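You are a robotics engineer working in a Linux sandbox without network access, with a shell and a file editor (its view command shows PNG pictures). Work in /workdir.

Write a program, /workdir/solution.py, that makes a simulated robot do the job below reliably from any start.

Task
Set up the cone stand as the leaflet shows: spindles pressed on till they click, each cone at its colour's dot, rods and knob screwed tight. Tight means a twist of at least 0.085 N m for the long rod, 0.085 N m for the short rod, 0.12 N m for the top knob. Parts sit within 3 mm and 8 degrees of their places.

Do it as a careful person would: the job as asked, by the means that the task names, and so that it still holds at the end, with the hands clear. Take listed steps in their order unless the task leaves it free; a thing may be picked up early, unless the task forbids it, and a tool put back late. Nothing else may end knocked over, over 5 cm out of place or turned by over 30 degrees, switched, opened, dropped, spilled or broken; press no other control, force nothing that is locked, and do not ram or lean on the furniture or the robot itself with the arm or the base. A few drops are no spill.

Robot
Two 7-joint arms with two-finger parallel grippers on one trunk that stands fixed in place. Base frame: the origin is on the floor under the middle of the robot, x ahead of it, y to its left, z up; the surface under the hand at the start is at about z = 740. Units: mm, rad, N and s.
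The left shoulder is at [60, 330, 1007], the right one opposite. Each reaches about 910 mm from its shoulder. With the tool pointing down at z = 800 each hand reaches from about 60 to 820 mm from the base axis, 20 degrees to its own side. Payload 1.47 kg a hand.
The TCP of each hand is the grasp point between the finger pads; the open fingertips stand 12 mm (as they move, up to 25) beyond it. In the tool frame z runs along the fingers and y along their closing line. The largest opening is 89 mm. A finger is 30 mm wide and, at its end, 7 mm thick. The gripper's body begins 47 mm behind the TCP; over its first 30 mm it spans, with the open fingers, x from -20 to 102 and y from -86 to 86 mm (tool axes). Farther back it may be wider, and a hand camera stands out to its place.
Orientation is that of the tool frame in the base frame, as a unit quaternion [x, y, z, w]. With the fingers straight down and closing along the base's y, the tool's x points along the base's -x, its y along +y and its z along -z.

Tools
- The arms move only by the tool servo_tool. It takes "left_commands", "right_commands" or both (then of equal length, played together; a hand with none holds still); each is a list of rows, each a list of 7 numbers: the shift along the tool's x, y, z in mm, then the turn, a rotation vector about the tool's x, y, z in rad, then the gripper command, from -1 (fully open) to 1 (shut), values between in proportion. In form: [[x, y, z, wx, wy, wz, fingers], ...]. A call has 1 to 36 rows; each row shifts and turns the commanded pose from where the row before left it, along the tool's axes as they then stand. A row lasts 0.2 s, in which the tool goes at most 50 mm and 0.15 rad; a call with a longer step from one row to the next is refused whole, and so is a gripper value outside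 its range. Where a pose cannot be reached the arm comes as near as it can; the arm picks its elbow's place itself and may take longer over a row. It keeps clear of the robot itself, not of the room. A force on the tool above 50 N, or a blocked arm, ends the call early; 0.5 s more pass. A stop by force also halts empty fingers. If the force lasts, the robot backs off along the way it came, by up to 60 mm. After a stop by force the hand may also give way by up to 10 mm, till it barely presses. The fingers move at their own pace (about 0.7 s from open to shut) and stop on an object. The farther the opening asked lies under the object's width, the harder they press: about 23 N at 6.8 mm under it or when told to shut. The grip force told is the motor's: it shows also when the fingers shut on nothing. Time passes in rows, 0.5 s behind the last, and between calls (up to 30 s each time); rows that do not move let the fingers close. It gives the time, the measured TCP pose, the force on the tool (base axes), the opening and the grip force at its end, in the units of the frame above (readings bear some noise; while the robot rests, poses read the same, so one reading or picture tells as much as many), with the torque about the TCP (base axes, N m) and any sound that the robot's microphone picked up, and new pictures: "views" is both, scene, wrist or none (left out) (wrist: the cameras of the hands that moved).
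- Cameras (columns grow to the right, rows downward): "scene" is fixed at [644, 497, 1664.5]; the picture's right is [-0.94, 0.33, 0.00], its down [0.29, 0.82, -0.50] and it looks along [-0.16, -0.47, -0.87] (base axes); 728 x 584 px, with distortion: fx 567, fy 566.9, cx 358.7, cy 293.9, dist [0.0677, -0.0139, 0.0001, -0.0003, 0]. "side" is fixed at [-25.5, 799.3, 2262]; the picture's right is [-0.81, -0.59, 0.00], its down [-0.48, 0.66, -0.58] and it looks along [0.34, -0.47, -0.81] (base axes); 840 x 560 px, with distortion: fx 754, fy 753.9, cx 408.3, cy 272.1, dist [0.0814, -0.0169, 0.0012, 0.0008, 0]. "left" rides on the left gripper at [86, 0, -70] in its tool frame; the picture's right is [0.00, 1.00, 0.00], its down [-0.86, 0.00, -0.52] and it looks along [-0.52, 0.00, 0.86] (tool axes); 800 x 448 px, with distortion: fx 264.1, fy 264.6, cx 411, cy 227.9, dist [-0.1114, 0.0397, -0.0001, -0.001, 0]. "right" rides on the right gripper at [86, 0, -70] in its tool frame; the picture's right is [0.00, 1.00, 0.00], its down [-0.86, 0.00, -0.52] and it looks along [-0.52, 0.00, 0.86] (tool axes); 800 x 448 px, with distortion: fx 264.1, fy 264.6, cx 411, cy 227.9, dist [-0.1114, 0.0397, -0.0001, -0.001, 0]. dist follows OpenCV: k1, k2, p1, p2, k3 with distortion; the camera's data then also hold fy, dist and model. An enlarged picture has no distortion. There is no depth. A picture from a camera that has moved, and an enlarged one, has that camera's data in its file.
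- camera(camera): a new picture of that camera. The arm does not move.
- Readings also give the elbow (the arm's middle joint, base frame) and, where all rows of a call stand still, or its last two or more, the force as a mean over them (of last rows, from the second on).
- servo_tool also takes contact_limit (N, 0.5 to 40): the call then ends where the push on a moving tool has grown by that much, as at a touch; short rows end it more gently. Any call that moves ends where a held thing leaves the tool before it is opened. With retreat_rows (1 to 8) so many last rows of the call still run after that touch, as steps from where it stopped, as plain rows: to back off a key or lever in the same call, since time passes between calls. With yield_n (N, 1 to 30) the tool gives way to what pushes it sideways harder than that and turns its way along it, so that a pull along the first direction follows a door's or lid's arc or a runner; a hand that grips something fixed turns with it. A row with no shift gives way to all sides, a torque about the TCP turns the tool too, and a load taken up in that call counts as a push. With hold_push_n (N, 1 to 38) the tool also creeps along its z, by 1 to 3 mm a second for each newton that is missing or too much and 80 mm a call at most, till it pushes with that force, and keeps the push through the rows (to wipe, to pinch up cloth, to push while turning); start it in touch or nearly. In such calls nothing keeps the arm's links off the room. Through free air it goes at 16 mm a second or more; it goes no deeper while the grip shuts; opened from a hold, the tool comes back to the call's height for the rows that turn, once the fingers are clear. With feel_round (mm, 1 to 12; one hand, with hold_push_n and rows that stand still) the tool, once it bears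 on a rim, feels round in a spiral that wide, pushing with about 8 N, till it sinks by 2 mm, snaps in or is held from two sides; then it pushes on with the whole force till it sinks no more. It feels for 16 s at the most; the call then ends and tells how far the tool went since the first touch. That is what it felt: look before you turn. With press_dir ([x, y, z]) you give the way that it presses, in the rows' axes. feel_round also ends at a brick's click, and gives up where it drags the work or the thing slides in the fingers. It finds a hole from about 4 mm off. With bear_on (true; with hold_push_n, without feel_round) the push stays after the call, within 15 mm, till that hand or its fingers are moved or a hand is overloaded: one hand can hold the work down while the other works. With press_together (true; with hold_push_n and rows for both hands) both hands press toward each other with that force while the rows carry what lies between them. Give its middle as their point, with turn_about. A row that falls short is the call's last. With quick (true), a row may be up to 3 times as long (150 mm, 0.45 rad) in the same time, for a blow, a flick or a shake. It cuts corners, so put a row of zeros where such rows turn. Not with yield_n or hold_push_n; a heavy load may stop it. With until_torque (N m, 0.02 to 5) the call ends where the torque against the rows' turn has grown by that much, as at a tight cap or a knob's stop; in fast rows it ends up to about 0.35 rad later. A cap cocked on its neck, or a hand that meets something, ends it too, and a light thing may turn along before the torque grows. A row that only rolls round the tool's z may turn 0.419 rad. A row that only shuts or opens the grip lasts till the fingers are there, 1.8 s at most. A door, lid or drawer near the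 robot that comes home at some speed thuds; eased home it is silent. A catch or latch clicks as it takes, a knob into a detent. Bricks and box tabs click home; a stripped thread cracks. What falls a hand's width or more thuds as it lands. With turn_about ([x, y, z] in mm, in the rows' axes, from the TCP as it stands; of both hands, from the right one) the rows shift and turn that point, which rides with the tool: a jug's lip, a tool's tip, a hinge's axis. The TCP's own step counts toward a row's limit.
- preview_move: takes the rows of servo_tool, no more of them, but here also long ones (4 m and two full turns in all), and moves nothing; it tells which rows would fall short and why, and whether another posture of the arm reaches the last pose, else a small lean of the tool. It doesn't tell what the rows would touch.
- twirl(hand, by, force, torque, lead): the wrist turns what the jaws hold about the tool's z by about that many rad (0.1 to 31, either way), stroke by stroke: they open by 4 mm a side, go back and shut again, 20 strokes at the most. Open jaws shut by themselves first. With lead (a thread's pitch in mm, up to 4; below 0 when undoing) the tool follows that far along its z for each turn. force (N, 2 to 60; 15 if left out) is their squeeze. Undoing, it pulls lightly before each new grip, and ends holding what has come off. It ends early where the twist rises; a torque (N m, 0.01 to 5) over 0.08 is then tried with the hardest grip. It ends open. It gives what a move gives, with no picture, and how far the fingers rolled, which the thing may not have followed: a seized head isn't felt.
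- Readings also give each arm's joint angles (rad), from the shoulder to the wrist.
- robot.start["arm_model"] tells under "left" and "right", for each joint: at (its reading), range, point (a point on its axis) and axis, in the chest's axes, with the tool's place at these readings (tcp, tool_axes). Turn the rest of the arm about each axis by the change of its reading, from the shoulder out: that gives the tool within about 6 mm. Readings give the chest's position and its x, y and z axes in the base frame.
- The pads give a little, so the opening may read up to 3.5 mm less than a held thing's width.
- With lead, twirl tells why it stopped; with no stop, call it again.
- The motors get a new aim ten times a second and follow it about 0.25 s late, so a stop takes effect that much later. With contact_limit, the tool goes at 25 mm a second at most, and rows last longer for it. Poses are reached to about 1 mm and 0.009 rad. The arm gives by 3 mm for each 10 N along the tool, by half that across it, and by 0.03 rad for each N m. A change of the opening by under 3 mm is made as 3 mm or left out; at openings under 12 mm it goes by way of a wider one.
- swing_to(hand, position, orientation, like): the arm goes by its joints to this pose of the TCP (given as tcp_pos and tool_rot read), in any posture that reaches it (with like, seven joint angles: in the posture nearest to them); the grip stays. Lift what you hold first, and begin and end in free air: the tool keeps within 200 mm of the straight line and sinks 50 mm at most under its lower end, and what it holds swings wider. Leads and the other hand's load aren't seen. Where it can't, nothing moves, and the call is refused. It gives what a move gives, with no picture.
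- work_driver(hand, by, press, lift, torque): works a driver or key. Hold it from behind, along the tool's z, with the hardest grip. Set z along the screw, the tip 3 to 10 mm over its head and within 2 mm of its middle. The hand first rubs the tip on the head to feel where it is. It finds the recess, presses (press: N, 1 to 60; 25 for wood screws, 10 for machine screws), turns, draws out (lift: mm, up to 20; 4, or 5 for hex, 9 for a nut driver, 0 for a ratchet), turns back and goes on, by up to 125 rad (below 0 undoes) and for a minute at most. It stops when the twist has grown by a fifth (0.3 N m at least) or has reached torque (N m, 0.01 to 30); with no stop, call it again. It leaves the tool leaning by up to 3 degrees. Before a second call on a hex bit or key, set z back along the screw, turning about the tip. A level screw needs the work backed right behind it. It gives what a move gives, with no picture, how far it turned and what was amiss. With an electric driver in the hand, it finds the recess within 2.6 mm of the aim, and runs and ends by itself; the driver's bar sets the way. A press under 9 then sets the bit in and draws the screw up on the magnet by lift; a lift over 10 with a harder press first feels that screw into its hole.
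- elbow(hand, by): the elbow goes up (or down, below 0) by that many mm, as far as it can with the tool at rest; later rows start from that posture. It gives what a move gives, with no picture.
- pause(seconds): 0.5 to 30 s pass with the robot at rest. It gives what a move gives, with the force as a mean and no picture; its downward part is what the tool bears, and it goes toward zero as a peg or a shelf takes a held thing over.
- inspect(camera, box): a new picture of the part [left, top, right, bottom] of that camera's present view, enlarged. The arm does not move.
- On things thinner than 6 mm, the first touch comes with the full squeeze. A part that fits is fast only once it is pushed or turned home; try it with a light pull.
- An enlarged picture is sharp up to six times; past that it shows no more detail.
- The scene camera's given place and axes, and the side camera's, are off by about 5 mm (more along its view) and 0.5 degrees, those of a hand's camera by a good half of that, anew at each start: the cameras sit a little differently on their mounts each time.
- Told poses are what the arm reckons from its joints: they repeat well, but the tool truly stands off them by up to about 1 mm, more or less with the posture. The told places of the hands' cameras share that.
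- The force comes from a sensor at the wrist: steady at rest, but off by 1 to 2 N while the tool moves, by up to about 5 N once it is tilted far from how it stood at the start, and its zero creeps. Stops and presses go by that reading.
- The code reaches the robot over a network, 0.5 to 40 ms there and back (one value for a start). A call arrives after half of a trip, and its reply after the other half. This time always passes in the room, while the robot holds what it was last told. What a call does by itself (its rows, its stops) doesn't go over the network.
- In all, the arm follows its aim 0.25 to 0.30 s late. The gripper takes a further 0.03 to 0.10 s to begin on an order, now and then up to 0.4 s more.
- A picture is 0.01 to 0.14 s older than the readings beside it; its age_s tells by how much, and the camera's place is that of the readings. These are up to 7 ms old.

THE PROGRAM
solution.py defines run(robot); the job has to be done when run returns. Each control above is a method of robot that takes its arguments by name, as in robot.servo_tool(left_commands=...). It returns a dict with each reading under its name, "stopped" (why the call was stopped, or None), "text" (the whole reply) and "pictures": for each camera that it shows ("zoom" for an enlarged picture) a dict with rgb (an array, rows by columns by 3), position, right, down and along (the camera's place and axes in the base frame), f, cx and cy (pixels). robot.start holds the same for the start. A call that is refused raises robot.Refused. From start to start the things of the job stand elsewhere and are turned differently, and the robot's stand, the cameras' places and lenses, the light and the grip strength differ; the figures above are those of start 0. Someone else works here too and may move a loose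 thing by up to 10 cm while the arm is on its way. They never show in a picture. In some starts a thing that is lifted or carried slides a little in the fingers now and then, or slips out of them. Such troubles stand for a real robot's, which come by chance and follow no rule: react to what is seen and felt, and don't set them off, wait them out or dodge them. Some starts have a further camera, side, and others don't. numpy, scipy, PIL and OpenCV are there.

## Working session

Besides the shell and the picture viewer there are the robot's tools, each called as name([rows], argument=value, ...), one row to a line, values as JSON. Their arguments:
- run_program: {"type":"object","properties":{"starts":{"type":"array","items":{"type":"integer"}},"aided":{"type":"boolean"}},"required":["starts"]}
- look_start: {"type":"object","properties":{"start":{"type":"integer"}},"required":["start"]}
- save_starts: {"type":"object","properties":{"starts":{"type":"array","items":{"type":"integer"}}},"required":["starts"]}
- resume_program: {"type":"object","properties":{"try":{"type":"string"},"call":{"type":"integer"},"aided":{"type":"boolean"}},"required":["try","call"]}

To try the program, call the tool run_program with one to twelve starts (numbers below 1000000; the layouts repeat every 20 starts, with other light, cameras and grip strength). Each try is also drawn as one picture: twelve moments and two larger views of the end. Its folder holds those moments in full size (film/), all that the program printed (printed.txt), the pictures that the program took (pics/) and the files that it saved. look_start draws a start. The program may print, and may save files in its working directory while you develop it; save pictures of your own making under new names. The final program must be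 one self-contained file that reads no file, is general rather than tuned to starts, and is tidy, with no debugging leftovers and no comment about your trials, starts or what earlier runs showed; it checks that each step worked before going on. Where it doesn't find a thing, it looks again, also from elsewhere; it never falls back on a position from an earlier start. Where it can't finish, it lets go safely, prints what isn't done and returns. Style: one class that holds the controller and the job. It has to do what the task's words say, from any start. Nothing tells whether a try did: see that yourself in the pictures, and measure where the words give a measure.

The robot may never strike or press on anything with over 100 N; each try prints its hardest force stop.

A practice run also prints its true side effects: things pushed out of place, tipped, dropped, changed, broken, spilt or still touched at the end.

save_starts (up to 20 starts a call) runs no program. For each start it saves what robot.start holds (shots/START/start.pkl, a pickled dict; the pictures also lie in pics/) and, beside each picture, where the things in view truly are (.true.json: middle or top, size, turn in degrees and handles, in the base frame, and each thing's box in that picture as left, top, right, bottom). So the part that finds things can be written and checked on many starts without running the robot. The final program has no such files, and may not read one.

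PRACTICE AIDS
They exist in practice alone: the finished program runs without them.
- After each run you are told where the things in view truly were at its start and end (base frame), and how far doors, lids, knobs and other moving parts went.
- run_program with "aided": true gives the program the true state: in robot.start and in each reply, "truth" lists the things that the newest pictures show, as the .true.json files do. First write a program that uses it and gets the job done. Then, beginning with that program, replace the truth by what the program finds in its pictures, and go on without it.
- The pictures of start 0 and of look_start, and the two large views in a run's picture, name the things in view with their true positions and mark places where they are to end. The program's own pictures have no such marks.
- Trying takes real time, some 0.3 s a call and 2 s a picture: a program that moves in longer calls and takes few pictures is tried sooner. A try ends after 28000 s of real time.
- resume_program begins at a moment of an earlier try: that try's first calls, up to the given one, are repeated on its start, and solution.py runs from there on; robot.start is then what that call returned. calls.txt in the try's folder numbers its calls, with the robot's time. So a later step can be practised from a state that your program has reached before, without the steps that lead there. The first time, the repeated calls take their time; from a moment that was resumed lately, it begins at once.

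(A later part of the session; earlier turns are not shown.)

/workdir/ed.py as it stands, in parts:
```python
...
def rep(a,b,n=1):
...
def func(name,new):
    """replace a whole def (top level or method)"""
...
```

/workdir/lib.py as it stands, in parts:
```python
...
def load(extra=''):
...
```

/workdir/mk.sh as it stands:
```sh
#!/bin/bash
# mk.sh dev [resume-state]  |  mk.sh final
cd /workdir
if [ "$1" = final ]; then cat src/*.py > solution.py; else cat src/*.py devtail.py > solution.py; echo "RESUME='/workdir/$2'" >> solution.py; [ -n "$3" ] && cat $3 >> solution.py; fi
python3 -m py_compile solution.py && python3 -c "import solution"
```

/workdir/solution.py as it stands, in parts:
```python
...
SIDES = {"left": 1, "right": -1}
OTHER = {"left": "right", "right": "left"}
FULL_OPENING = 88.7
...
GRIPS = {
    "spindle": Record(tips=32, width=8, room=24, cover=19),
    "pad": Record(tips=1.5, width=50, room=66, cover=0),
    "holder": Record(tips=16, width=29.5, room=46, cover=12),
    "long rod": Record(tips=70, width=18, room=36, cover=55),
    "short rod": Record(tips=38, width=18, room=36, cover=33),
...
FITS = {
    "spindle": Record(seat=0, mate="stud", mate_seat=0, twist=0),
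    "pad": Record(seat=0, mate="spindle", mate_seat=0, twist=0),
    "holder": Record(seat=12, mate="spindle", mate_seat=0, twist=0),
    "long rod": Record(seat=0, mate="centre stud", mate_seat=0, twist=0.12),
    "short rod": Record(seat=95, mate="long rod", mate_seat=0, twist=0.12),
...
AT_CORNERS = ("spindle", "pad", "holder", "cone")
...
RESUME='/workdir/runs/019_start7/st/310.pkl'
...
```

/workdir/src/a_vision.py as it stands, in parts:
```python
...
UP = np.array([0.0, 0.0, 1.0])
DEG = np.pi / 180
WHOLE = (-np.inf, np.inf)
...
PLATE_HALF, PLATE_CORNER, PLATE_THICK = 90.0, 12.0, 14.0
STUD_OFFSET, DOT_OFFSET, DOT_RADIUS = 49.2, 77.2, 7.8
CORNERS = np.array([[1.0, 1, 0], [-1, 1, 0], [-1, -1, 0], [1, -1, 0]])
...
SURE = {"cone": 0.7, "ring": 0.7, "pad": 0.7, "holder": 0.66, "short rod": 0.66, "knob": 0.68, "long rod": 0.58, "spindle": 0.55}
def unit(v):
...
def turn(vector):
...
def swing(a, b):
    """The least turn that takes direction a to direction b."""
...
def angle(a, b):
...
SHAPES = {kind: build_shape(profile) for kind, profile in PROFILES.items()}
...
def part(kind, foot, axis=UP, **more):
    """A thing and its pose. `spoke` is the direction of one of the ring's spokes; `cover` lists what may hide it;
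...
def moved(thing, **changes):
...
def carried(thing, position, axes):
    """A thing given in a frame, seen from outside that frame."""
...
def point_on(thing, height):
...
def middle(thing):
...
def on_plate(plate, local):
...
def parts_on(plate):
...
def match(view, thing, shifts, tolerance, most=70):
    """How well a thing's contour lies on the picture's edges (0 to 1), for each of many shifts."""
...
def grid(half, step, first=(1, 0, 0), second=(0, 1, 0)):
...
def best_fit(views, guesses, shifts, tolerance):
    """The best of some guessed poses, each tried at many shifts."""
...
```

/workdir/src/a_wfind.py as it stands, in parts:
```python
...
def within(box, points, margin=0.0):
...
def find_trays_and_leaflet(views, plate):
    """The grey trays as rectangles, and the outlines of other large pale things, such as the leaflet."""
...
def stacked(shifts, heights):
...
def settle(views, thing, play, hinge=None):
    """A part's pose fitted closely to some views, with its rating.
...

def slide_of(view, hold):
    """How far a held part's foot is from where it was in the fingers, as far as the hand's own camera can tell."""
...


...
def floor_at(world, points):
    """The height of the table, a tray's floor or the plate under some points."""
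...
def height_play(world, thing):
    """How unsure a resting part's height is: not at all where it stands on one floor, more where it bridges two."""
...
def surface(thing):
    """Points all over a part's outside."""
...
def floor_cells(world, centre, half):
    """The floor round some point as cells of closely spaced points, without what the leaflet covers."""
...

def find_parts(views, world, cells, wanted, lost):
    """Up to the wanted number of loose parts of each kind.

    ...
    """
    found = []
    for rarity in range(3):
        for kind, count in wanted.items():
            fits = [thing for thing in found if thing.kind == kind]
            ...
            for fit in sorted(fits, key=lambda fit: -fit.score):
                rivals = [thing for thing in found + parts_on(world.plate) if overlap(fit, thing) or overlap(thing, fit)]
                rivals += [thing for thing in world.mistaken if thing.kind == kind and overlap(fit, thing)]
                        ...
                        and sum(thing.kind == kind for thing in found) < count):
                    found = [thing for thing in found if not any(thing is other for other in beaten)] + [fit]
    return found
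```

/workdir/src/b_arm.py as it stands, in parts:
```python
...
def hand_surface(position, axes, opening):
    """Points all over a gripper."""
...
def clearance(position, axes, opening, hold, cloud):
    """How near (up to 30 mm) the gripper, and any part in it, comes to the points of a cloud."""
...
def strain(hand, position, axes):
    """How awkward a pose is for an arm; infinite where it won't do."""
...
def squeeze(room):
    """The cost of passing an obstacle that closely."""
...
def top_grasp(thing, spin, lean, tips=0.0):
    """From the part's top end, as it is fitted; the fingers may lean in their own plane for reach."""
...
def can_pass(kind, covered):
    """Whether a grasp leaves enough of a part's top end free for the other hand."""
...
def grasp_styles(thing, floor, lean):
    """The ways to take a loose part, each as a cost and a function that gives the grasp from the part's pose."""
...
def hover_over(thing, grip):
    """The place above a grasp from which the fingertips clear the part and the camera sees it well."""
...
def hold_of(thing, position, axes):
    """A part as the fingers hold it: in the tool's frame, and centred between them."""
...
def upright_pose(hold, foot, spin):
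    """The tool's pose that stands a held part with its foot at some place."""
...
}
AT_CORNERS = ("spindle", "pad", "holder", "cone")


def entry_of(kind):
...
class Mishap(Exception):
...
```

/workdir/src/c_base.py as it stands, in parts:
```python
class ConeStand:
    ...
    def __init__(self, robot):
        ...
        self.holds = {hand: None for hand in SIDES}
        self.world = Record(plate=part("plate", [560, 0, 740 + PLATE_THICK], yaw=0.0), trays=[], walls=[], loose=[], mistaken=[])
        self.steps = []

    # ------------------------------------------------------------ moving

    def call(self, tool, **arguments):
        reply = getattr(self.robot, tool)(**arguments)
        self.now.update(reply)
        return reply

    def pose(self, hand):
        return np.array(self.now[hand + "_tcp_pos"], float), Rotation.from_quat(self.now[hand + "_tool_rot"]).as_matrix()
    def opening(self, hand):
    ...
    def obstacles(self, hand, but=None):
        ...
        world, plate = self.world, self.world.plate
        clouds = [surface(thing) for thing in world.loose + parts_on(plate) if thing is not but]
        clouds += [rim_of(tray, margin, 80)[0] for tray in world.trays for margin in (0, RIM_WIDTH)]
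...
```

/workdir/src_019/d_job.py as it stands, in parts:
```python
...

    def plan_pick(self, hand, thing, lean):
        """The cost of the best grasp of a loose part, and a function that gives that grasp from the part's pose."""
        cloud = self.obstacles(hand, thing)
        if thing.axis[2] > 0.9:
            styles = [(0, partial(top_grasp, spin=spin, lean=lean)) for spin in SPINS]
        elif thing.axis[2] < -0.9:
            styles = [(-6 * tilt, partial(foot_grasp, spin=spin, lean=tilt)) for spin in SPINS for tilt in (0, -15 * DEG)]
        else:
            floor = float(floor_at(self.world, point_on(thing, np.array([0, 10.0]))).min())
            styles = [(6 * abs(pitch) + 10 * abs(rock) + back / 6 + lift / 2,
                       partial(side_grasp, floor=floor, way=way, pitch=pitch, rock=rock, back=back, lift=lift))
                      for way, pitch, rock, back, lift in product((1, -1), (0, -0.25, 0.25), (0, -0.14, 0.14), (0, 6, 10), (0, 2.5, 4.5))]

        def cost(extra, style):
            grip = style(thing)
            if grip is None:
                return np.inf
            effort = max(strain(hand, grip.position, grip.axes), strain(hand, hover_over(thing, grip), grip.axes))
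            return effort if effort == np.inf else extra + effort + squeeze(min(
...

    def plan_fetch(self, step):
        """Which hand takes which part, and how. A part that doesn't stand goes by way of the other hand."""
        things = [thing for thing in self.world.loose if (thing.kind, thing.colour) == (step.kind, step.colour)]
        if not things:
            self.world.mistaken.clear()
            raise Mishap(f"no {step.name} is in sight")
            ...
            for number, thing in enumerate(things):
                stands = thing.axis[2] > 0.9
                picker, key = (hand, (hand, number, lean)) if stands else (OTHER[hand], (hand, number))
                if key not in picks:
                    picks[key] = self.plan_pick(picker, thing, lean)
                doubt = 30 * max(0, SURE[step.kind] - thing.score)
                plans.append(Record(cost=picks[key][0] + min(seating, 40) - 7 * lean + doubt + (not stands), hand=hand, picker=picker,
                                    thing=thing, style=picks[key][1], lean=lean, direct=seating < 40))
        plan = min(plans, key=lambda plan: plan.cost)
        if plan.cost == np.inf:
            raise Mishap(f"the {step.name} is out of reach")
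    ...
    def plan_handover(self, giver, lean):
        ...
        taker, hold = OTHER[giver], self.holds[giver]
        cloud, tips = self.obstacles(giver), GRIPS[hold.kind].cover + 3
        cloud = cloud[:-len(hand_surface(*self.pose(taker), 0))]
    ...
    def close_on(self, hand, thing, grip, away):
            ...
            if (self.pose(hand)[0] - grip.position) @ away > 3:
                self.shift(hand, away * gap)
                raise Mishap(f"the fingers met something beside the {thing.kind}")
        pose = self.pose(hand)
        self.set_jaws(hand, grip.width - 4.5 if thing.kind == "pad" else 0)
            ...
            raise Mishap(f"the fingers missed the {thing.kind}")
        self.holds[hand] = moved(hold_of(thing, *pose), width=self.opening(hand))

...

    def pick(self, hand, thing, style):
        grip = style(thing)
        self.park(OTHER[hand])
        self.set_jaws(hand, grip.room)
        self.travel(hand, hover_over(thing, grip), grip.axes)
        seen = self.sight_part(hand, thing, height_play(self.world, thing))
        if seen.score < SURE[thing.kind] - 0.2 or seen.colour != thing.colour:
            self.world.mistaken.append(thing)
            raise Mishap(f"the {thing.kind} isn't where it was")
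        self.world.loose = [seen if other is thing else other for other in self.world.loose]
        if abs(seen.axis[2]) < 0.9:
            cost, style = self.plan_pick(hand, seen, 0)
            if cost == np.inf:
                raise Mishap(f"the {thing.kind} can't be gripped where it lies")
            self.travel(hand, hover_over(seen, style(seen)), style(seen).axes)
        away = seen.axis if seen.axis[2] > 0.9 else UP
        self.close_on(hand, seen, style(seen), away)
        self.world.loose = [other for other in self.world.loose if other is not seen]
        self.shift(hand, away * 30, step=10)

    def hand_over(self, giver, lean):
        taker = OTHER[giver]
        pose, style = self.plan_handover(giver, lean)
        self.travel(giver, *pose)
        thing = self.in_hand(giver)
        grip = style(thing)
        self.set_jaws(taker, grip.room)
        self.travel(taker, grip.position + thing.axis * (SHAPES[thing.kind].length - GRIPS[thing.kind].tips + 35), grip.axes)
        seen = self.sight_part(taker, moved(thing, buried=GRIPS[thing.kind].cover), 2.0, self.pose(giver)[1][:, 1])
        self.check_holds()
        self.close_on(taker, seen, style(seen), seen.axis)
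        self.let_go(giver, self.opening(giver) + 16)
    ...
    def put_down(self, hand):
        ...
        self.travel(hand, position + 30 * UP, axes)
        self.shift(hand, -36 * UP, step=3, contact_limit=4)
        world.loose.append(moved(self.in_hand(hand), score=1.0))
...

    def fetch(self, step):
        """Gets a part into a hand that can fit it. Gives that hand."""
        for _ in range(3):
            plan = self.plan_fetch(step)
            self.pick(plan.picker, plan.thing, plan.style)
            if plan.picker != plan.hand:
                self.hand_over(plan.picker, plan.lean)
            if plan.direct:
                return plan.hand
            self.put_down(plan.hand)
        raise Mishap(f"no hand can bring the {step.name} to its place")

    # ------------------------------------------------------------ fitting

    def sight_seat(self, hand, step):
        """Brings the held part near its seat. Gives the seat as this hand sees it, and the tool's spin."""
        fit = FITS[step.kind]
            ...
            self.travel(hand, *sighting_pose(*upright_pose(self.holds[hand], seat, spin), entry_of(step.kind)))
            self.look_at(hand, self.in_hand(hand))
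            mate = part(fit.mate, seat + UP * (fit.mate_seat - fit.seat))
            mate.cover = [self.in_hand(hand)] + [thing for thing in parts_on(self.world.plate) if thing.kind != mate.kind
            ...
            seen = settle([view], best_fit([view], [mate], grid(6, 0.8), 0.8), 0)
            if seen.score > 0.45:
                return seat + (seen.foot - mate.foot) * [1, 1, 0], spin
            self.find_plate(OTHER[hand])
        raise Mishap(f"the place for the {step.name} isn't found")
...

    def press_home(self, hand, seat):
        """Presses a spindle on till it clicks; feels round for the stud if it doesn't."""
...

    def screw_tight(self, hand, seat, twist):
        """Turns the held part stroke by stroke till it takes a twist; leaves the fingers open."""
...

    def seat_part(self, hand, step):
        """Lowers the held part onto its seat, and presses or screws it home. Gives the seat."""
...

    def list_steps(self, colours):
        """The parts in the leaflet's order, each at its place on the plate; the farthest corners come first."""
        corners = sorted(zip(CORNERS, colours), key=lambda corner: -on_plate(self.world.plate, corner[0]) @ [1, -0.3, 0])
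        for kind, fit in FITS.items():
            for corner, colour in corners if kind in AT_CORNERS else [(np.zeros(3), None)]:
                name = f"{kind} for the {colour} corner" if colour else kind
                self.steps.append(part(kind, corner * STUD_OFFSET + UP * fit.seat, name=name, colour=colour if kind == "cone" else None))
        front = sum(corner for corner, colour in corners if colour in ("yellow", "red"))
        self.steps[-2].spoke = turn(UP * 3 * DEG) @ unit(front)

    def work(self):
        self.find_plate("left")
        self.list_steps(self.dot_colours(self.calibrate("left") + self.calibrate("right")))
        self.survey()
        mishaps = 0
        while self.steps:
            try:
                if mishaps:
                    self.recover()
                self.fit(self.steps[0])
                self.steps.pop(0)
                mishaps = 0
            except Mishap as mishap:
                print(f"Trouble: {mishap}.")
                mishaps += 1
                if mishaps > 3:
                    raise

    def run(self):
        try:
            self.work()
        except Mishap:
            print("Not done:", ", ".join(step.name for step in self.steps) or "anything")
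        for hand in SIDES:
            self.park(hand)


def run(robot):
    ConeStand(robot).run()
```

```bash
cd /workdir; python3 - <<'E'
from ed import *
func('slide_of','''
def has_slid(view, hold):
    """Whether a held part's foot shows well away from where it was in the fingers."""
    thing, sideways = moved(carried(hold, view.position, view.axes), shown=(-1, 19)), view.axes[:, 1]
    across = unit(np.cross(sideways, thing.foot - view.eye))
    shifts = grid(12, 0.25, across, sideways)
    shifts = shifts[abs(shifts @ sideways) < 1.1]
    scores = match(view, thing, shifts, 0.45, 150)
    return scores.max() < 0.4 or abs(shifts[scores.argmax()] @ across) > (4 if hold.kind == "cone" else 2.5)
''')
rep('''yaw=0.0), trays=[], walls=[], loose=[], mistaken=[])
        self.steps = []
''','''yaw=0.0),
                            trays=[], walls=[], pegs=[], loose=[], mistaken=[], blocked=[])
        self.steps = None
        self.clicked = False
''')
rep('''        self.now.update(reply)
        return reply
''','''        self.now.update(reply)
        self.clicked |= any(line.startswith("heard") and "snap" in line for line in reply["text"].splitlines())
        return reply
''')
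rep("for thing in world.loose + parts_on(plate) if thing is not but]","for thing in world.loose + world.pegs + parts_on(plate) if thing is not but]")
func('survey','''
    def survey(self, lost=None):
        """Looks over the whole table and notes the trays, the leaflet and every loose part."""
        world, views = self.world, []
        for hand, side in SIDES.items():
            for dx, eye_dx, dy in ((170, 70, 130), (170, 70, 340), (40, 40, 360), (40, 40, 150),
                                   (-90, -70, 130), (-90, -70, 340), (-220, -170, 360), (-220, -170, 150)):
                self.go_to_see(hand, world.plate.foot + [dx, dy * side, -10], world.plate.foot + [eye_dx, dy * side, 320])
                views.append(self.wide_view(hand))
            for dx in (-60, 60) if lost else ():
                self.go_to_see(hand, world.plate.foot, world.plate.foot + [dx, 50 * side, 340])
                views.append(self.wide_view(hand))
        world.trays, world.walls = find_trays_and_leaflet(views, world.plate)
        wanted = {kind: sum(step.kind == kind for step in self.steps) for kind in SURE}
        world.loose = find_parts(views, world, floor_cells(world, world.plate.foot, 600), wanted, lost)

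    def seated(self, step, seat):
        """A step's part as it should sit, with the fitted parts that may hide it."""
        cover = [thing for thing in parts_on(self.world.plate)
                 if thing.kind != "pad" and 20 < np.linalg.norm((thing.foot - seat)[:2]) < 80]
        return part(step.kind, seat, colour=step.colour, cover=cover)

    def find_on_seat(self, step):
        """A step's part if it is on its seat or part of the way down onto it, else None."""
        thing, entry, views = self.seated(step, self.seat_of(step)), entry_of(step.kind), []
        hand = "left" if thing.foot[1] > 0 else "right"
        for dy in (-45, 45):
            self.go_to_see(hand, middle(thing), point_on(thing, SHAPES[step.kind].length + 190) + [-50, dy, 0])
            views.append(self.look(hand, stacked(surface(thing), (0, entry)), 25))
        seen = settle(views, best_fit(views, [thing], stacked(grid(4, 1), np.arange(0, entry + 2, 2)), 1.0), 1.5)
        return seen if seen.score > SURE[step.kind] - 0.1 and seen.colour == step.colour else None
''')
func('plan_pick','''
    def plan_pick(self, hand, thing, lean):
        """The cost of the best grasp of a loose part, and a function that gives that grasp from the part's pose."""
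        cloud = self.obstacles(hand, thing)
        floor = float(floor_at(self.world, point_on(thing, np.array([0, 10.0]))).min())
        best = (np.inf, None)
        for cost, style in sorted(grasp_styles(thing, floor, lean), key=lambda option: option[0]):
            grip = style(thing)
            if grip is not None and cost < best[0]:
                cost += max(strain(hand, grip.position, grip.axes), strain(hand, hover_over(thing, grip), grip.axes))
                cost += 20 * (hand_surface(grip.position, grip.axes, grip.width)[:, 2].min() < floor - 0.5)
                cost += sum(6 for other in self.world.blocked if np.linalg.norm(other.position - grip.position) < 5
                            and abs(other.axes[:, 1] @ grip.axes[:, 1]) > 0.85)
                if cost < best[0]:
                    cost += squeeze(min(clearance(grip.position, grip.axes, gap, None, cloud) for gap in (grip.room, grip.width)))
                    best = min(best, (cost, style), key=lambda option: option[0])
        return best
''')
rep('''                stands = thing.axis[2] > 0.9
''','''                stands = thing.axis[2] > STANDING
''')
rep('''                doubt = 30 * max(0, SURE[step.kind] - thing.score)
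                plans.append(Record(cost=picks[key][0] + min(seating, 40) - 7 * lean + doubt + (not stands), hand=hand, picker=picker,
                                    thing=thing, style=picks[key][1], lean=lean, direct=seating < 40))
''','''                doubt = 30 * max(0, SURE[step.kind] - thing.score)
                in_the_way = within(moved(self.world.plate, half=PLATE_HALF), middle(thing))
                cost = picks[key][0] + min(seating, 40) - 7 * lean + doubt + (not stands) - 15 * in_the_way
                plans.append(Record(cost=cost, hand=hand, picker=picker, thing=thing, style=picks[key][1], lean=lean, direct=seating < 40))
''')
rep("cloud, tips = self.obstacles(giver), GRIPS[hold.kind].cover + 3","cloud, tips = self.obstacles(giver), hold.covered + 3")
rep('''                self.shift(hand, away * gap)
                raise Mishap(f"the fingers met something''','''                self.shift(hand, away * gap)
                self.world.blocked.append(grip)
                raise Mishap(f"the fingers met something''')
rep("moved(hold_of(thing, *pose), width=self.opening(hand))","moved(hold_of(thing, *pose), width=self.opening(hand), covered=grip.covered)")
func('pick','''
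    def pick(self, hand, thing, style):
        """Looks closely at a loose part and shuts the fingers on it."""
        world, grip = self.world, style(thing)
        self.park(OTHER[hand])
        self.set_jaws(hand, grip.room)
        self.travel(hand, hover_over(thing, grip), grip.axes)
        seen = self.sight_part(hand, thing, height_play(world, thing))
        if seen.score < SURE[thing.kind] - 0.1:
            seen = max(seen, self.sight_part(hand, moved(thing, play=6.0), 6.0), key=lambda fit: fit.score)
        if seen.score < SURE[thing.kind] - 0.2 or seen.colour != thing.colour:
            world.mistaken.append(thing)
            raise Mishap(f"the {thing.kind} isn't where it was")
        world.loose = [seen if other is thing else other for other in world.loose]
        if abs(seen.axis[2]) < 0.995:
            cost, style = self.plan_pick(hand, seen, style.keywords.get("lean", 0) * (seen.axis[2] > STANDING))
            if cost == np.inf:
                raise Mishap(f"the {thing.kind} can't be gripped where it lies")
            grip = style(seen)
            self.set_jaws(hand, grip.room)
            self.travel(hand, hover_over(seen, grip), grip.axes)
        self.close_on(hand, seen, style(seen), seen.axis if seen.axis[2] > STANDING else UP)
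        world.loose = [other for other in world.loose if other is not seen]
        if "rod" in seen.kind and seen.axis[2] > STANDING and floor_at(world, seen.foot) < world.plate.foot[2]:
            world.pegs.append(part("stud", seen.foot))
''')
rep('''        seen = self.sight_part(taker, moved(thing, buried=GRIPS[thing.kind].cover), 2.0, self.pose(giver)[1][:, 1])
        self.check_holds()
''','''        thing, hinge = moved(thing, shown=(thing.covered, np.inf)), self.pose(giver)[1][:, 1]
        seen = self.sight_part(taker, thing, 2.0, hinge)
        if seen.score < 0.5:
            seen = max(seen, self.sight_part(taker, thing, 8.0, hinge), key=lambda fit: fit.score)
''')
func('fetch','''
    def fetch(self, step):
        """Gets a part into a hand that can fit it, by way of the table if need be. Gives that hand."""
        for _ in range(4):
            plan = self.plan_fetch(step)
            hand = plan.picker
            self.pick(hand, plan.thing, plan.style)
            self.shift(hand, UP * max(30, entry_of(step.kind) + 12), step=10)
            if hand != plan.hand and can_pass(step.kind, self.holds[hand].covered):
                self.hand_over(hand, plan.lean)
                hand = plan.hand
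            if hand == plan.hand and plan.direct:
                return hand
            self.put_down(hand)
        raise Mishap(f"no hand can bring the {step.name} to its place")
''')
rep('''            self.look_at(hand, self.in_hand(hand))
''','''            if has_slid(self.look_at(hand, self.in_hand(hand)), self.holds[hand]):
                raise Mishap(f"the {step.kind} slid in the fingers")
''')
rep('''            if seen.score > 0.45:
''','''            if seen.score > (0.35 if np.linalg.norm(seen.foot - mate.foot) < 2 else 0.45):
''')
rep('''                return seat + (seen.foot - mate.foot) * [1, 1, 0], spin
''','''                error = (seen.foot - mate.foot) * [1, 1, 0]
                self.world.plate = moved(self.world.plate, foot=self.world.plate.foot + error / 2)
                return seat + error, spin
''')
func('press_home','''
    def press_home(self, hand):
        """Presses a spindle on till it clicks; feels round for the stud if it doesn't."""
        down = (-self.pose(hand)[1][2]).tolist()
        for options in ({"hold_push_n": 20}, {"hold_push_n": 24, "feel_round": 4}, {"hold_push_n": 32}, {"hold_push_n": 32}):
            if not self.clicked:
                self.servo(hand, self.still(hand, 6), press_dir=down, **options)
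        return self.clicked
''')
func('screw_tight','''
    def tighten(self, hand, twist):
        """Turns on in small steps till the held part takes a twist or turns freely again. Gives the greatest twist."""
        twists = [0.0]
        while self.roll(hand) < 2.95 and max(twists) < twist and (len(twists) < 5 or max(twists[-2:]) > 0.035):
            self.servo(hand, [[0, 0, 0, 0, 0, 0.05, 1.0]] + self.still(hand, 1))
            first = self.twist(hand)
            if first >= twist:
                self.call("pause", seconds=0.5)
            twists.append((first + self.twist(hand)) / 2)
        return max(twists)

    def screw_tight(self, hand, seat, twist):
        """Turns the held part stroke by stroke till it takes a twist; leaves the fingers open."""
        width, stalls = self.holds[hand].width, 0
        self.holds[hand] = None
        for _ in range(18):
            rows = [[0, 0, 0, 0, 0, 0.4, 1.0]] * max(1, int((2.6 - self.roll(hand)) / 0.4))
            reached = self.tighten(hand, twist) if self.servo(hand, rows, hold_push_n=3, until_torque=0.06)["stopped"] else 0
            height = self.pose(hand)[0][2] + 0.3
            self.set_jaws(hand, width + 10)
            if reached >= twist and reached - self.twist(hand) >= twist - 0.02:
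                return True
            stalls += reached > 0.06
            self.servo(hand, [[0, 0, 0, 0, 0, -0.4, self.jaws[hand]]] * int((self.roll(hand) + (2.9 if stalls < 3 else 1)) / 0.4))
            axes = self.pose(hand)[1]
            self.move_exactly(hand, np.r_[seat[:2], height], swing(axes[:, 2], -UP) @ axes)
            if stalls == 3:
                return self.twirl_tight(hand, twist)
            self.set_jaws(hand, 0)
            if abs(self.opening(hand) - width) > 3:
                break
        return False

    def twirl_tight(self, hand, twist):
        """Finishes with the hardest grip where the fingers' usual one slips."""
        reply = self.call("twirl", hand=hand, by=3.0, force=40, torque=twist + 0.01, lead=1.0)
        self.aim[hand] = self.pose(hand)
        self.jaws[hand] = 1 - 2 * self.opening(hand) / FULL_OPENING
        return "tight" in reply["text"]
''')
func('seat_part','''
    def lower(self, hand, seat, enough):
        """Lowers the held part till it bears on something. Gives whether it got within some height of its seat."""
        for _ in range(2):
            self.shift(hand, -UP * (self.rise_over(hand, seat) + 3), step=3, contact_limit=4)
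            if self.rise_over(hand, seat) <= enough:
                return True
        return False

    def slip_on(self, hand, step):
        """Gets the held part onto what it goes on, feeling round where it meets a rim. Gives the seat."""
        entry = entry_of(step.kind)
        enough = entry + 2 if step.kind == "spindle" else entry - 2 if FITS[step.kind].twist else 3.0
        for _ in range(3):
            seat, spin = self.sight_seat(hand, step)
            position, axes = upright_pose(self.holds[hand], seat, spin)
            self.move_exactly(hand, position + UP * (entry + 14), axes)
            if self.lower(hand, seat, enough):
                return seat
            self.servo(hand, self.still(hand, 3), hold_push_n=8, feel_round=4, press_dir=(-axes[2]).tolist())
            if self.rise_over(hand, seat) <= enough or self.lower(hand, seat, enough):
                return seat
            self.move(hand, position + UP * (entry + 20), axes, step=10)
        raise Mishap(f"the {step.name} won't go on")

    def withdraw(self, hand, kind):
        self.let_go(hand, GRIPS[kind].room)
        self.shift(hand, UP * (SHAPES[kind].length - GRIPS[kind].tips + 30), step=12)

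    def fasten(self, hand, step, seat):
        """Presses or screws the held part home and lets go."""
        twist = FITS[step.kind].twist
        fast = self.screw_tight(hand, seat, twist) if twist else self.press_home(hand)
        self.withdraw(hand, step.kind)
        if not fast:
            raise Mishap(f"the {step.name} isn't fast")

    def leave_seated(self, hand, step, seat):
        """Lets go of a part that only rests on its seat and looks at it. A cone has play, so it is set again if off centre."""
        hold, axes = self.holds[hand], self.aim[hand][1]
        for tries_left in (2, 1, 0):
            if step.kind == "cone":
                self.shift(hand, UP * 3)
                self.move_exactly(hand, seat + UP * 3 - axes @ hold.foot, axes)
                self.lower(hand, seat, 3.0)
            self.withdraw(hand, step.kind)
            thing = self.seated(step, seat)
            seen = settle([self.look_at(hand, thing)], thing, 0)
            off = np.linalg.norm((seen.foot - seat)[:2])
            if seen.score < SURE[step.kind] - 0.25 or off > 6:
                break
            if step.kind != "cone" or off < (1.6 if tries_left else 2.6):
                return
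            if tries_left:
                self.close_on(hand, seen, Record(**{**vars(top_grasp(seen, 0, 0)), "position": seen.foot - axes @ hold.foot, "axes": axes}), UP)
                hold = self.holds[hand]
        raise Mishap(f"the {step.name} doesn't sit right")
''')
func('fit','''
    def fit(self, step, resting):
        """Fits one part. `resting` is that part if it already rests on or over its seat."""
        seat, fastened = self.seat_of(step), step.kind == "spindle" or FITS[step.kind].twist
        self.clicked = False
        if resting and fastened and angle(resting.axis, UP) < 7 * DEG:
            plan = self.plan_fetch(step)
            self.pick(plan.hand, plan.thing, plan.style)
            self.fasten(plan.hand, step, self.in_hand(plan.hand).foot)
        elif not resting or fastened or np.linalg.norm(resting.foot - seat) > 2.8 or angle(resting.axis, UP) > 5 * DEG:
            hand = self.fetch(step)
            (self.fasten if fastened else self.leave_seated)(hand, step, self.slip_on(hand, step))
        self.world.loose = [thing for thing in self.world.loose if thing is not resting]
        self.world.plate.parts += (step,)
''')
func('recover','''
    def empty_hands(self):
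        for hand in SIDES:
            if self.holds[hand]:
                self.put_down(hand)

    def recover(self, step):
        """Empties the hands and takes a fresh look at everything. Gives the step's part if it is on its seat."""
        self.empty_hands()
        self.world.loose.append(self.seated(step, self.seat_of(step)))
        self.find_plate("right")
        resting = self.find_on_seat(step)
        self.survey(step.kind, resting)
        return resting
''')
func('survey','''
    def survey(self, lost=None, resting=None):
        """Looks over the whole table and notes the trays, the leaflet and every loose part.

        `lost` is a kind of part that may have fallen, and `resting` one part that is known already.
        """
        world, views = self.world, []
        for hand, side in SIDES.items():
            stations = [(170, 70, 130, 130), (170, 70, 340, 340), (40, 40, 360, 360), (40, 40, 150, 150),
                        (-90, -70, 130, 130), (-90, -70, 340, 340), (-220, -170, 360, 360), (-220, -170, 150, 150)]
            for dx, eye_dx, dy, eye_dy in stations + [(0, -60, 0, 50), (0, 60, 0, 50)] * bool(lost):
                self.go_to_see(hand, world.plate.foot + [dx, dy * side, -10], world.plate.foot + [eye_dx, eye_dy * side, 320])
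                views.append(self.wide_view(hand))
        world.trays, world.walls = find_trays_and_leaflet(views, world.plate)
        wanted = {kind: sum(step.kind == kind for step in self.steps) for kind in SURE}
        world.loose = find_parts(views, world, [resting] if resting else [], wanted, lost)
''')
rep("def find_parts(views, world, cells, wanted, lost):\n    \"\"\"Up to the wanted number of loose parts of each kind.","def find_parts(views, world, known, wanted, lost):\n    \"\"\"Up to the wanted number of loose parts of each kind, some of which may be known.")
rep('''    found = []
    for rarity in range(3):
''','''    found, cells = [], floor_cells(world, world.plate.foot, 600)
    wanted = {kind: count - sum(thing.kind == kind for thing in known) for kind, count in wanted.items()}
    for rarity in range(3):
''')
rep("for thing in found + parts_on(world.plate) if overlap","for thing in found + known + parts_on(world.plate) if overlap")
rep('''for other in beaten)] + [fit]
    return found''','''for other in beaten)] + [fit]
    return found + known''')
rep('''    def plan_fetch(self, step):
        """Which hand takes which part, and how. A part that doesn't stand goes by way of the other hand."""
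        things = [thing for thing in self.world.loose if (thing.kind, thing.colour) == (step.kind, step.colour)]
''','''    def plan_fetch(self, step):
        """Which hand takes which part, and how. A part that doesn't stand goes by way of the other hand."""
        things = [thing for thing in self.world.loose if (thing.kind, thing.colour) == (step.kind, step.colour)]
        things = [thing for thing in things if np.linalg.norm((thing.foot - self.seat_of(step))[:2]) < 10] or things
''')
func('list_steps','''
    def list_steps(self, colours):
        """The parts in the leaflet's order, each at its place on the plate; the farthest corners come first."""
        corners = sorted(zip(CORNERS, colours), key=lambda corner: -on_plate(self.world.plate, corner[0]) @ [1, -0.3, 0])
        front = unit(sum(corner for corner, colour in corners if colour in ("yellow", "red")))
        return [part(kind, corner * STUD_OFFSET + UP * fit.seat, name=f"{kind} for the {colour} corner" if colour else kind,
                     colour=colour if kind == "cone" else None, spoke=turn(UP * RING_DRAG) @ front * (kind == "ring"))
                for kind, fit in FITS.items() for corner, colour in (corners if kind in AT_CORNERS else [(np.zeros(3), None)])]

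    def get_ready(self):
        self.find_plate("left")
        self.steps = self.list_steps(self.dot_colours(self.calibrate("left") + self.calibrate("right")))
        self.survey()
''')
rep('''AT_CORNERS = ("spindle", "pad", "holder", "cone")
''','''AT_CORNERS = ("spindle", "pad", "holder", "cone")
RING_DRAG = 7 * DEG  # tightening the knob turns the rods, and the ring on them, back by about this much
''')
func('work','''
    def work(self):
        """Goes through the steps; after a mishap it looks afresh and tries the step again."""
        mishaps = 0
        while self.steps != [] and mishaps < 7:
            try:
                if self.steps is None:
                    self.get_ready()
                else:
                    self.fit(self.steps[0], self.recover(self.steps[0]) if mishaps else None)
                    self.steps.pop(0)
                mishaps = 0
            except (Mishap, self.robot.Refused, ValueError) as mishap:
                print(f"Trouble: {mishap}.")
                mishaps += 1
''')
s=open('/workdir/src/d_job.py').read()
i=s.index('    def run(self):'); j=s.index('def run(robot):')
s=s[:i]+'''    def run(self):
        self.work()
        for action in (self.empty_hands, partial(self.park, "left"), partial(self.park, "right")):
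            try:
                action()
            except (Mishap, self.robot.Refused) as mishap:
                print(f"Trouble: {mishap}.")
        if self.steps == []:
            print("The cone stand is set up.")
        else:
            print("Not done:", ", ".join(step.name for step in self.steps) if self.steps else "the whole job")


'''+s[j:]
open('/workdir/src/d_job.py','w').write(s)
rep("not stands", "not stands",0) if False else None
E
grep -n "heard" -r runs/019_start7/log.txt | head -2 | cut -c1-200; grep -n "buried\|LYING_SLOPE\b" src/*.py
```

```text
109:150 servo r [655.1, -183.5, 808.9] F [-5.8, -1.9, 16.8] Tz 0.03 o 8.1 j7 -0.536 t 186.8 ('hold_push_n', 20) heard: snap
166:213 servo r [660.9, -81.2, 789.6] F [-3.9, 1.0, 15.3] Tz -0.03 o 7.6 j7 -0.279 t 278.1 ('hold_push_n', 32) heard: snap
```

```bash
cd /workdir; python3 - <<'E'
from ed import *
rep("self.shift(hand, -36 * UP, step=3, contact_limit=4)","self.shift(hand, -55 * UP, step=3, contact_limit=4)")
E
cat > devtail.py <<'E'


import pickle,time,zlib,traceback,sys,os
np.set_printoptions(precision=1,suppress=True,linewidth=200)
_settle=settle; _slid=has_slid; LIMIT=999; DROP=None; AGAIN=False
class Stop(Exception): pass
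class Dev(ConeStand):
    def __init__(s,robot):
        s.n=0; s.f=open('log.txt','w'); s.views=0; os.makedirs('v',exist_ok=True); os.makedirs('st',exist_ok=True); s.truth=None; s.t0=time.time(); s.count=0; s.again=False
        s.rng=np.random.default_rng(zlib.crc32(str(robot.start['left_joint angles']).encode())); s.dropped=set(); s.drop_in=None
        if robot.start['clock']>0:
            s.robot=robot; s.__dict__.update(pickle.load(open(RESUME,'rb'))); s.now=dict(robot.start); s.clicked=False; s.again=s.again or AGAIN
            for k in ('pegs','blocked'): vars(s.world).setdefault(k,[])
            for t in s.world.loose+list(s.world.plate.parts)+s.steps+[s.world.plate]+s.world.mistaken: vars(t).setdefault('shown',WHOLE); vars(t).setdefault('play',0.)
        else: super().__init__(robot)
        global settle,has_slid
        def logged(views,thing,play,hinge=None):
            r=_settle(views,thing,play,hinge)
            if len(views)<3 and hasattr(views[0],'id'):
                s.log('  settle',thing.kind,[v.id for v in views],'play',play,'d',r.foot-thing.foot,'axis',np.round(r.axis,2).tolist(),'score %.2f'%r.score,r.colour or '')
                pickle.dump(([v.id for v in views],thing,r,play),open(f'v/fit{views[-1].id:03d}.pkl','wb'))
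            return r
        settle=logged
    def log(s,*a): print(*a,file=s.f,flush=True)
    def call(s,tool,**k):
        try: r=super().call(tool,**k)
        except s.robot.Refused as e: s.log('REFUSED',tool,str(e)[:200]); raise
        s.n+=1
        if 'truth' in r and tool in('inspect','camera'): s.truth=r['truth']
        for h in [h for h in SIDES if h+'_commands' in k or k.get('hand')==h]:
            ex=[l[:200 if tool=='twirl' else 48] for l in r['text'].split('\n') if l and not l.startswith(('left_','right_','clock','chest')) and 'joints allow' not in l]
            opt=[f'{a[:4]}={b}' for a,b in k.items() if a in('contact_limit','hold_push_n','feel_round','until_torque')]
            s.log(s.n,tool[:5],h[0],r[h+'_tcp_pos'],'F',r[h+'_ft_force'],'Tz',r[h+'_ft_torque'][2],'o',r[h+'_opening'],'j',np.round(r[h+'_joint angles'],1).tolist() if tool=='swing_to' else r[h+'_joint angles'][6],'t',round(r['clock']),*opt,*ex)
        return r
    def view_of(s,hand,picture,opening,fix):
        v=super().view_of(hand,picture,opening,fix); s.views+=1; v.id=s.views
        pic=dict(picture); pic['rgb']=cv2.imencode('.png',picture['rgb'])[1]
        pickle.dump((hand,pic,opening,fix,s.white[hand],s.holds[hand],s.truth,s.n),open(f'v/{v.id:03d}.pkl','wb'))
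        hold=s.holds[hand]
        if hold and s.truth:
            th=carried(hold,v.position,v.axes); T=[e for e in s.truth if hold.kind in e['name'].split()[-1] and np.linalg.norm(middle(th)-e['centre'])<40]
            for e in T: s.log('  HOLD',v.id,hold.kind,'true-believed (tool)',v.axes.T@(e['centre']-middle(th)),'tilt',e['tilt'],round(angle(th.axis,UP)/DEG))
        return v
    def snapshot(s,again):
        pickle.dump({**{k:getattr(s,k) for k in 'lens fix white jaws aim holds world steps n views'.split()},'again':again},open(f'st/{s.n}.pkl','wb'))
    def fit(s,step,resting):
        if s.again: s.again=False; raise Mishap('resumed')
        if step.name!=getattr(s,'last',None): s.count+=1; s.last=step.name
        if s.count>LIMIT: raise Stop
        s.snapshot(False); s.log('=====',s.n,step.name,'real %.0f'%(time.time()-s.t0),'RESTING %s'%(resting.foot-s.seat_of(step)) if resting else '')
        try: super().fit(step,resting)
        except ValueError: s.log('!!!!! MISHAP',traceback.format_exc()); raise
    def sight_seat(s,hand,step):
        if DROP and DROP(s,step) and step.name not in s.dropped: s.dropped.add(step.name); s.drop_in=int(s.rng.integers(0,3))
        try: return super().sight_seat(hand,step)
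        finally: s.drop_in=None
    def swing_arm(s,hand,stop):
        if s.drop_in is not None and s.holds[hand]:
            s.drop_in-=1
            if s.drop_in<0:
                s.drop_in=None; p,A=s.pose(hand); d=A.T@(stop[0]-p); n=int(np.linalg.norm(d)/25)+1; k=int(s.rng.integers(0,n)); j=s.jaws[hand]; o=1-2*(s.opening(hand)+7)/FULL_OPENING
                s.log('  FORCED DROP',s.holds[hand].kind); s.call('servo_tool',views='none',**{hand+'_commands':[[*map(float,d/n),0,0,0,j if i<k else o] for i in range(n)]}); s.aim[hand]=s.pose(hand)
                s.servo(hand,s.still(hand,1))
        super().swing_arm(hand,stop)
    def plan_fetch(s,step):
        p=super().plan_fetch(step); s.log('  plan',p.picker,p.hand,p.thing.foot,np.round(p.thing.axis,2).tolist(),'cost %.1f'%p.cost,{k:round(float(v),2) for k,v in p.style.keywords.items()},'lean',round(p.lean/DEG),p.direct); return p
    def survey(s,*a):
        s.log('===== survey',s.n); super().survey(*a); s.log('  plate',s.world.plate.foot,'%.3f'%s.world.plate.yaw,'trays',len(s.world.trays),'walls',len(s.world.walls))
        for t in s.world.loose: s.log('   ',t.kind,t.colour or '',t.foot,np.round(t.axis,2).tolist(),'%.2f'%t.score,t.play or '')
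    def recover(s,step):
        s.snapshot(True); s.log('===== recover',s.n)
        try: return super().recover(step)
        except ValueError: s.log('!!!!! MISHAP',traceback.format_exc()); raise
    def put_down(s,h): s.log('  put_down'); super().put_down(h)
    def lower(s,h,seat,e): r=super().lower(h,seat,e); s.log('  rise %.1f'%s.rise_over(h,seat), 'xy',(s.in_hand(h).foot-seat)[:2]); return r
_init=Mishap.__init__
def run(robot):
    d=Dev(robot)
    Mishap.__init__=lambda e,*a:(d.log('!!!!! MISHAP',d.n,*a),_init(e,*a))[1]
    try: d.run()
    except Stop: pass
    except Exception: print(traceback.format_exc()[-700:])
    print('calls',d.n,'views',d.views,'real %.0f'%(time.time()-d.t0))
E
cat > lg <<'E'
#!/bin/bash
# lg run [from] [to] : log lines between call numbers, compact
awk -v a=${2:-0} -v b=${3:-99999} '$1~/^[0-9]+$/{n=$1} n>=a&&n<=b' /workdir/runs/$1/log.txt | sed -E 's/stopped in row/STOP/; s/, /,/g' | cut -c1-${W:-170}
E
chmod +x lg; echo "LIMIT=1" > x.py; ./mk.sh dev runs/019_start2/st/268.pkl x.py
```

```text
(no output)
```

resume_program(try="019_start2", call=268, aided=true)

```text
start 2: the program ran to its end; ended at 402 s after 57 calls; force stops 0; side effects: none; picture: runs/021_start2/film.png
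truly, at the start (base frame, mm): cone stand base middle [597.0, -41.0, 752.0], turned -95.0 degrees; cone pad middle [455.0, 362.0, 750.0], turned -90.0 degrees; cone holder middle [535.0, 362.0, 763.0], turned -90.0 degrees; yellow thread cone middle [605.0, -338.0, 793.0], turned -18.0 degrees; cone pad middle [455.0, 284.0, 750.0], turned -90.0 degrees; cone holder middle [564.0, 307.0, 763.0], turned -171.0 degrees; red thread cone middle [571.0, -211.0, 793.0], turned 40.0 degrees; cone pad middle [455.0, 206.0, 750.0], turned -90.0 degrees; cone holder middle [701.0, 209.0, 757.0], turned 9.0 degrees; green thread cone middle [617.0, -432.0, 793.0], turned -90.0 degrees; cone pad middle [455.0, 128.0, 750.0], turned -90.0 degrees; cone holder middle [521.0, 151.0, 763.0], turned -35.0 degrees; blue thread cone middle [706.0, -220.0, 787.0], turned -30.0 degrees; thread guide ring middle [472.0, -385.0, 755.0], turned -90.0 degrees; cone spindle middle [605.0, 362.0, 775.0], turned -90.0 degrees; cone spindle middle [637.0, 254.0, 754.0], turned 12.0 degrees
truly, at the end (base frame, mm): cone stand base middle [597.0, -41.0, 752.0], turned -95.0 degrees; cone pad middle [455.0, 362.0, 750.0], turned -90.0 degrees; cone holder middle [535.0, 362.0, 763.0], turned -90.0 degrees; yellow thread cone middle [605.0, -338.0, 793.0], turned -18.0 degrees; cone pad middle [455.0, 284.0, 750.0], turned -90.0 degrees; cone holder middle [564.0, 307.0, 763.0], turned -171.0 degrees; red thread cone middle [571.0, -211.0, 793.0], turned 40.0 degrees; cone pad middle [455.0, 206.0, 750.0], turned -90.0 degrees; cone holder middle [701.0, 209.0, 757.0], turned 9.0 degrees; green thread cone middle [617.0, -432.0, 793.0], turned -90.0 degrees; cone pad middle [455.0, 128.0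, 750.0], turned -90.0 degrees; cone holder middle [521.0, 151.0, 763.0], turned -35.0 degrees; blue thread cone middle [706.0, -220.0, 787.0], turned -30.0 degrees; thread guide ring middle [472.0, -385.0, 755.0], turned -90.0 degrees; cone spindle middle [650.0, 4.0, 783.0], turned -120.0 degrees; cone spindle middle [544.0, -86.0, 783.0], turned 122.0 degrees
calls 325 views 65 real 38
```

```bash
cd /workdir; ./lg 021_start2 | grep -v "swing.*F \[.*xx" | awk '!/servo/ || /=/' | head -50
```

```text
===== 268 spindle for the yellow corner real 0 
  plan left right [662.2  98.3 748.7] [0.86,0.51,-0.08] cost 5.4 {'floor': 739.28,'way': 1.0,'pitch': 0.0,'rock': 0.0,'cover': 28.0,'lift': 0.0} lean 0 True
269 swing r [543.8,-86.1,896.9] F [-0.2,-0.2,0.1] Tz 0.0 o 23.7 j [0.5,0.3,0.0,1.9,-0.0,1.0,-0.1] t 333
270 swing r [495.5,-179.7,950.7] F [-0.1,-0.1,-0.2] Tz 0.01 o 23.7 j [0.4,-0.0,-0.0,2.1,0.0,1.1,-0.1] t 335
271 swing r [448.0,-274.3,1005.8] F [0.3,-0.1,0.1] Tz 0.0 o 23.7 j [0.1,-0.3,0.0,2.2,0.0,1.2,-0.1] t 336
272 swing r [399.9,-369.0,1060.4] F [-0.1,-0.2,0.2] Tz 0.0 o 23.7 j [-0.1,-0.5,-0.0,2.2,0.0,1.4,-0.1] t 337
275 swing l [491.2,280.9,981.7] F [-0.1,-0.3,-0.4] Tz -0.01 o 28.8 j [0.1,-0.1,0.0,2.1,0.0,1.1,0.2] t 340
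276 swing l [582.6,192.5,903.1] F [0.0,0.1,-0.4] Tz -0.01 o 28.8 j [0.3,0.3,-0.0,1.9,0.0,1.0,0.5] t 341
277 swing l [673.4,104.8,825.4] F [0.0,0.0,-0.6] Tz 0.0 o 28.8 j [0.4,0.8,-0.0,1.3,0.0,1.0,0.9] t 343
278 swing l [673.1,104.8,818.0] F [0.1,0.0,-0.4] Tz 0.0 o 28.8 j [0.4,0.8,-0.0,1.3,0.0,1.0,0.9] t 343
  settle spindle [60,61] play 0.7 d [1.  0.7 1.4] axis [0.86,0.5,-0.09] score 0.75 
285 swing l [674.4,106.2,819.5] F [-0.2,0.1,-0.4] Tz -0.01 o 28.8 j [0.4,0.8,-0.0,1.3,0.0,1.0,0.9] t 349
290 servo l [674.1,106.2,767.2] F [-0.2,-0.1,-0.4] Tz 0.0 o 28.8 j 0.871 t 355 cont=5
293 swing l [674.0,106.3,825.3] F [-0.2,0.0,-1.0] Tz -0.01 o 15.5 j [0.4,0.8,-0.0,1.3,0.0,1.0,0.9] t 359
294 swing l [551.9,59.2,884.7] F [0.0,-0.3,-0.9] Tz -0.04 o 15.5 j [0.4,0.3,0.0,2.0,0.6,0.8,-0.6] t 362
295 swing l [430.1,11.9,943.9] F [-0.1,-0.2,-0.8] Tz -0.06 o 15.5 j [0.3,-0.1,0.1,2.4,1.2,0.8,-2.0] t 364
298 swing r [415.0,-223.5,1032.4] F [0.0,-0.3,0.0] Tz 0.0 o 23.7 j [0.0,-0.4,0.0,2.3,0.4,1.3,-0.1] t 368
299 swing r [431.1,-76.6,1005.9] F [0.1,-0.2,-0.1] Tz 0.02 o 23.7 j [0.3,-0.2,0.0,2.4,0.9,1.0,-0.2] t 369
  settle spindle [62,63] play 2.0 d [-0.2 -1.  -1.7] axis [0.01,-0.71,0.7] score 0.87 
306 servo r [430.4,-34.2,961.4] F [0.3,-0.6,0.4] Tz 0.03 o 23.7 j -0.291 t 377 cont=5
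310 swing l [420.8,166.2,1012.6] F [-0.2,-0.3,-0.5] Tz -0.03 o 32.1 j [0.1,-0.4,0.0,2.4,0.6,1.1,-1.3] t 382
311 swing l [409.9,267.8,1036.3] F [-0.3,-0.4,-0.7] Tz -0.01 o 32.1 j [-0.0,-0.4,-0.0,2.3,0.3,1.3,-0.7] t 385
312 swing l [400.3,370.0,1060.1] F [-0.1,-0.1,-0.6] Tz -0.01 o 32.1 j [-0.1,-0.5,-0.0,2.2,-0.0,1.4,-0.1] t 386
314 swing r [528.3,-1.7,923.0] F [0.4,-0.2,0.2] Tz 0.0 o 8.0 j [0.6,0.4,-0.0,1.7,-0.0,1.1,0.1] t 389
315 swing r [527.0,-1.9,839.5] F [0.1,-0.1,0.3] Tz 0.0 o 8.0 j [0.6,0.5,0.0,1.8,-0.0,0.9,0.1] t 390
  settle stud [65] play 0 d [ 0.1 -0.1  0. ] axis [-0.0,0.0,1.0] score 0.77 
322 servo r [552.4,11.9,811.7] F [0.0,-0.2,0.6] Tz 0.01 o 8.0 j 0.08 t 396 cont=4 STOP 9 (right hand): the force on the 
  rise 1.6 xy [0.3 0.1]
323 servo r [553.8,13.2,810.1] F [-6.1,-5.4,19.7] Tz 0.01 o 7.6 j 0.084 t 398 hold=20 heard: snap
```

```bash
cd /workdir; ./mk.sh dev
```

```text
(no output)
```

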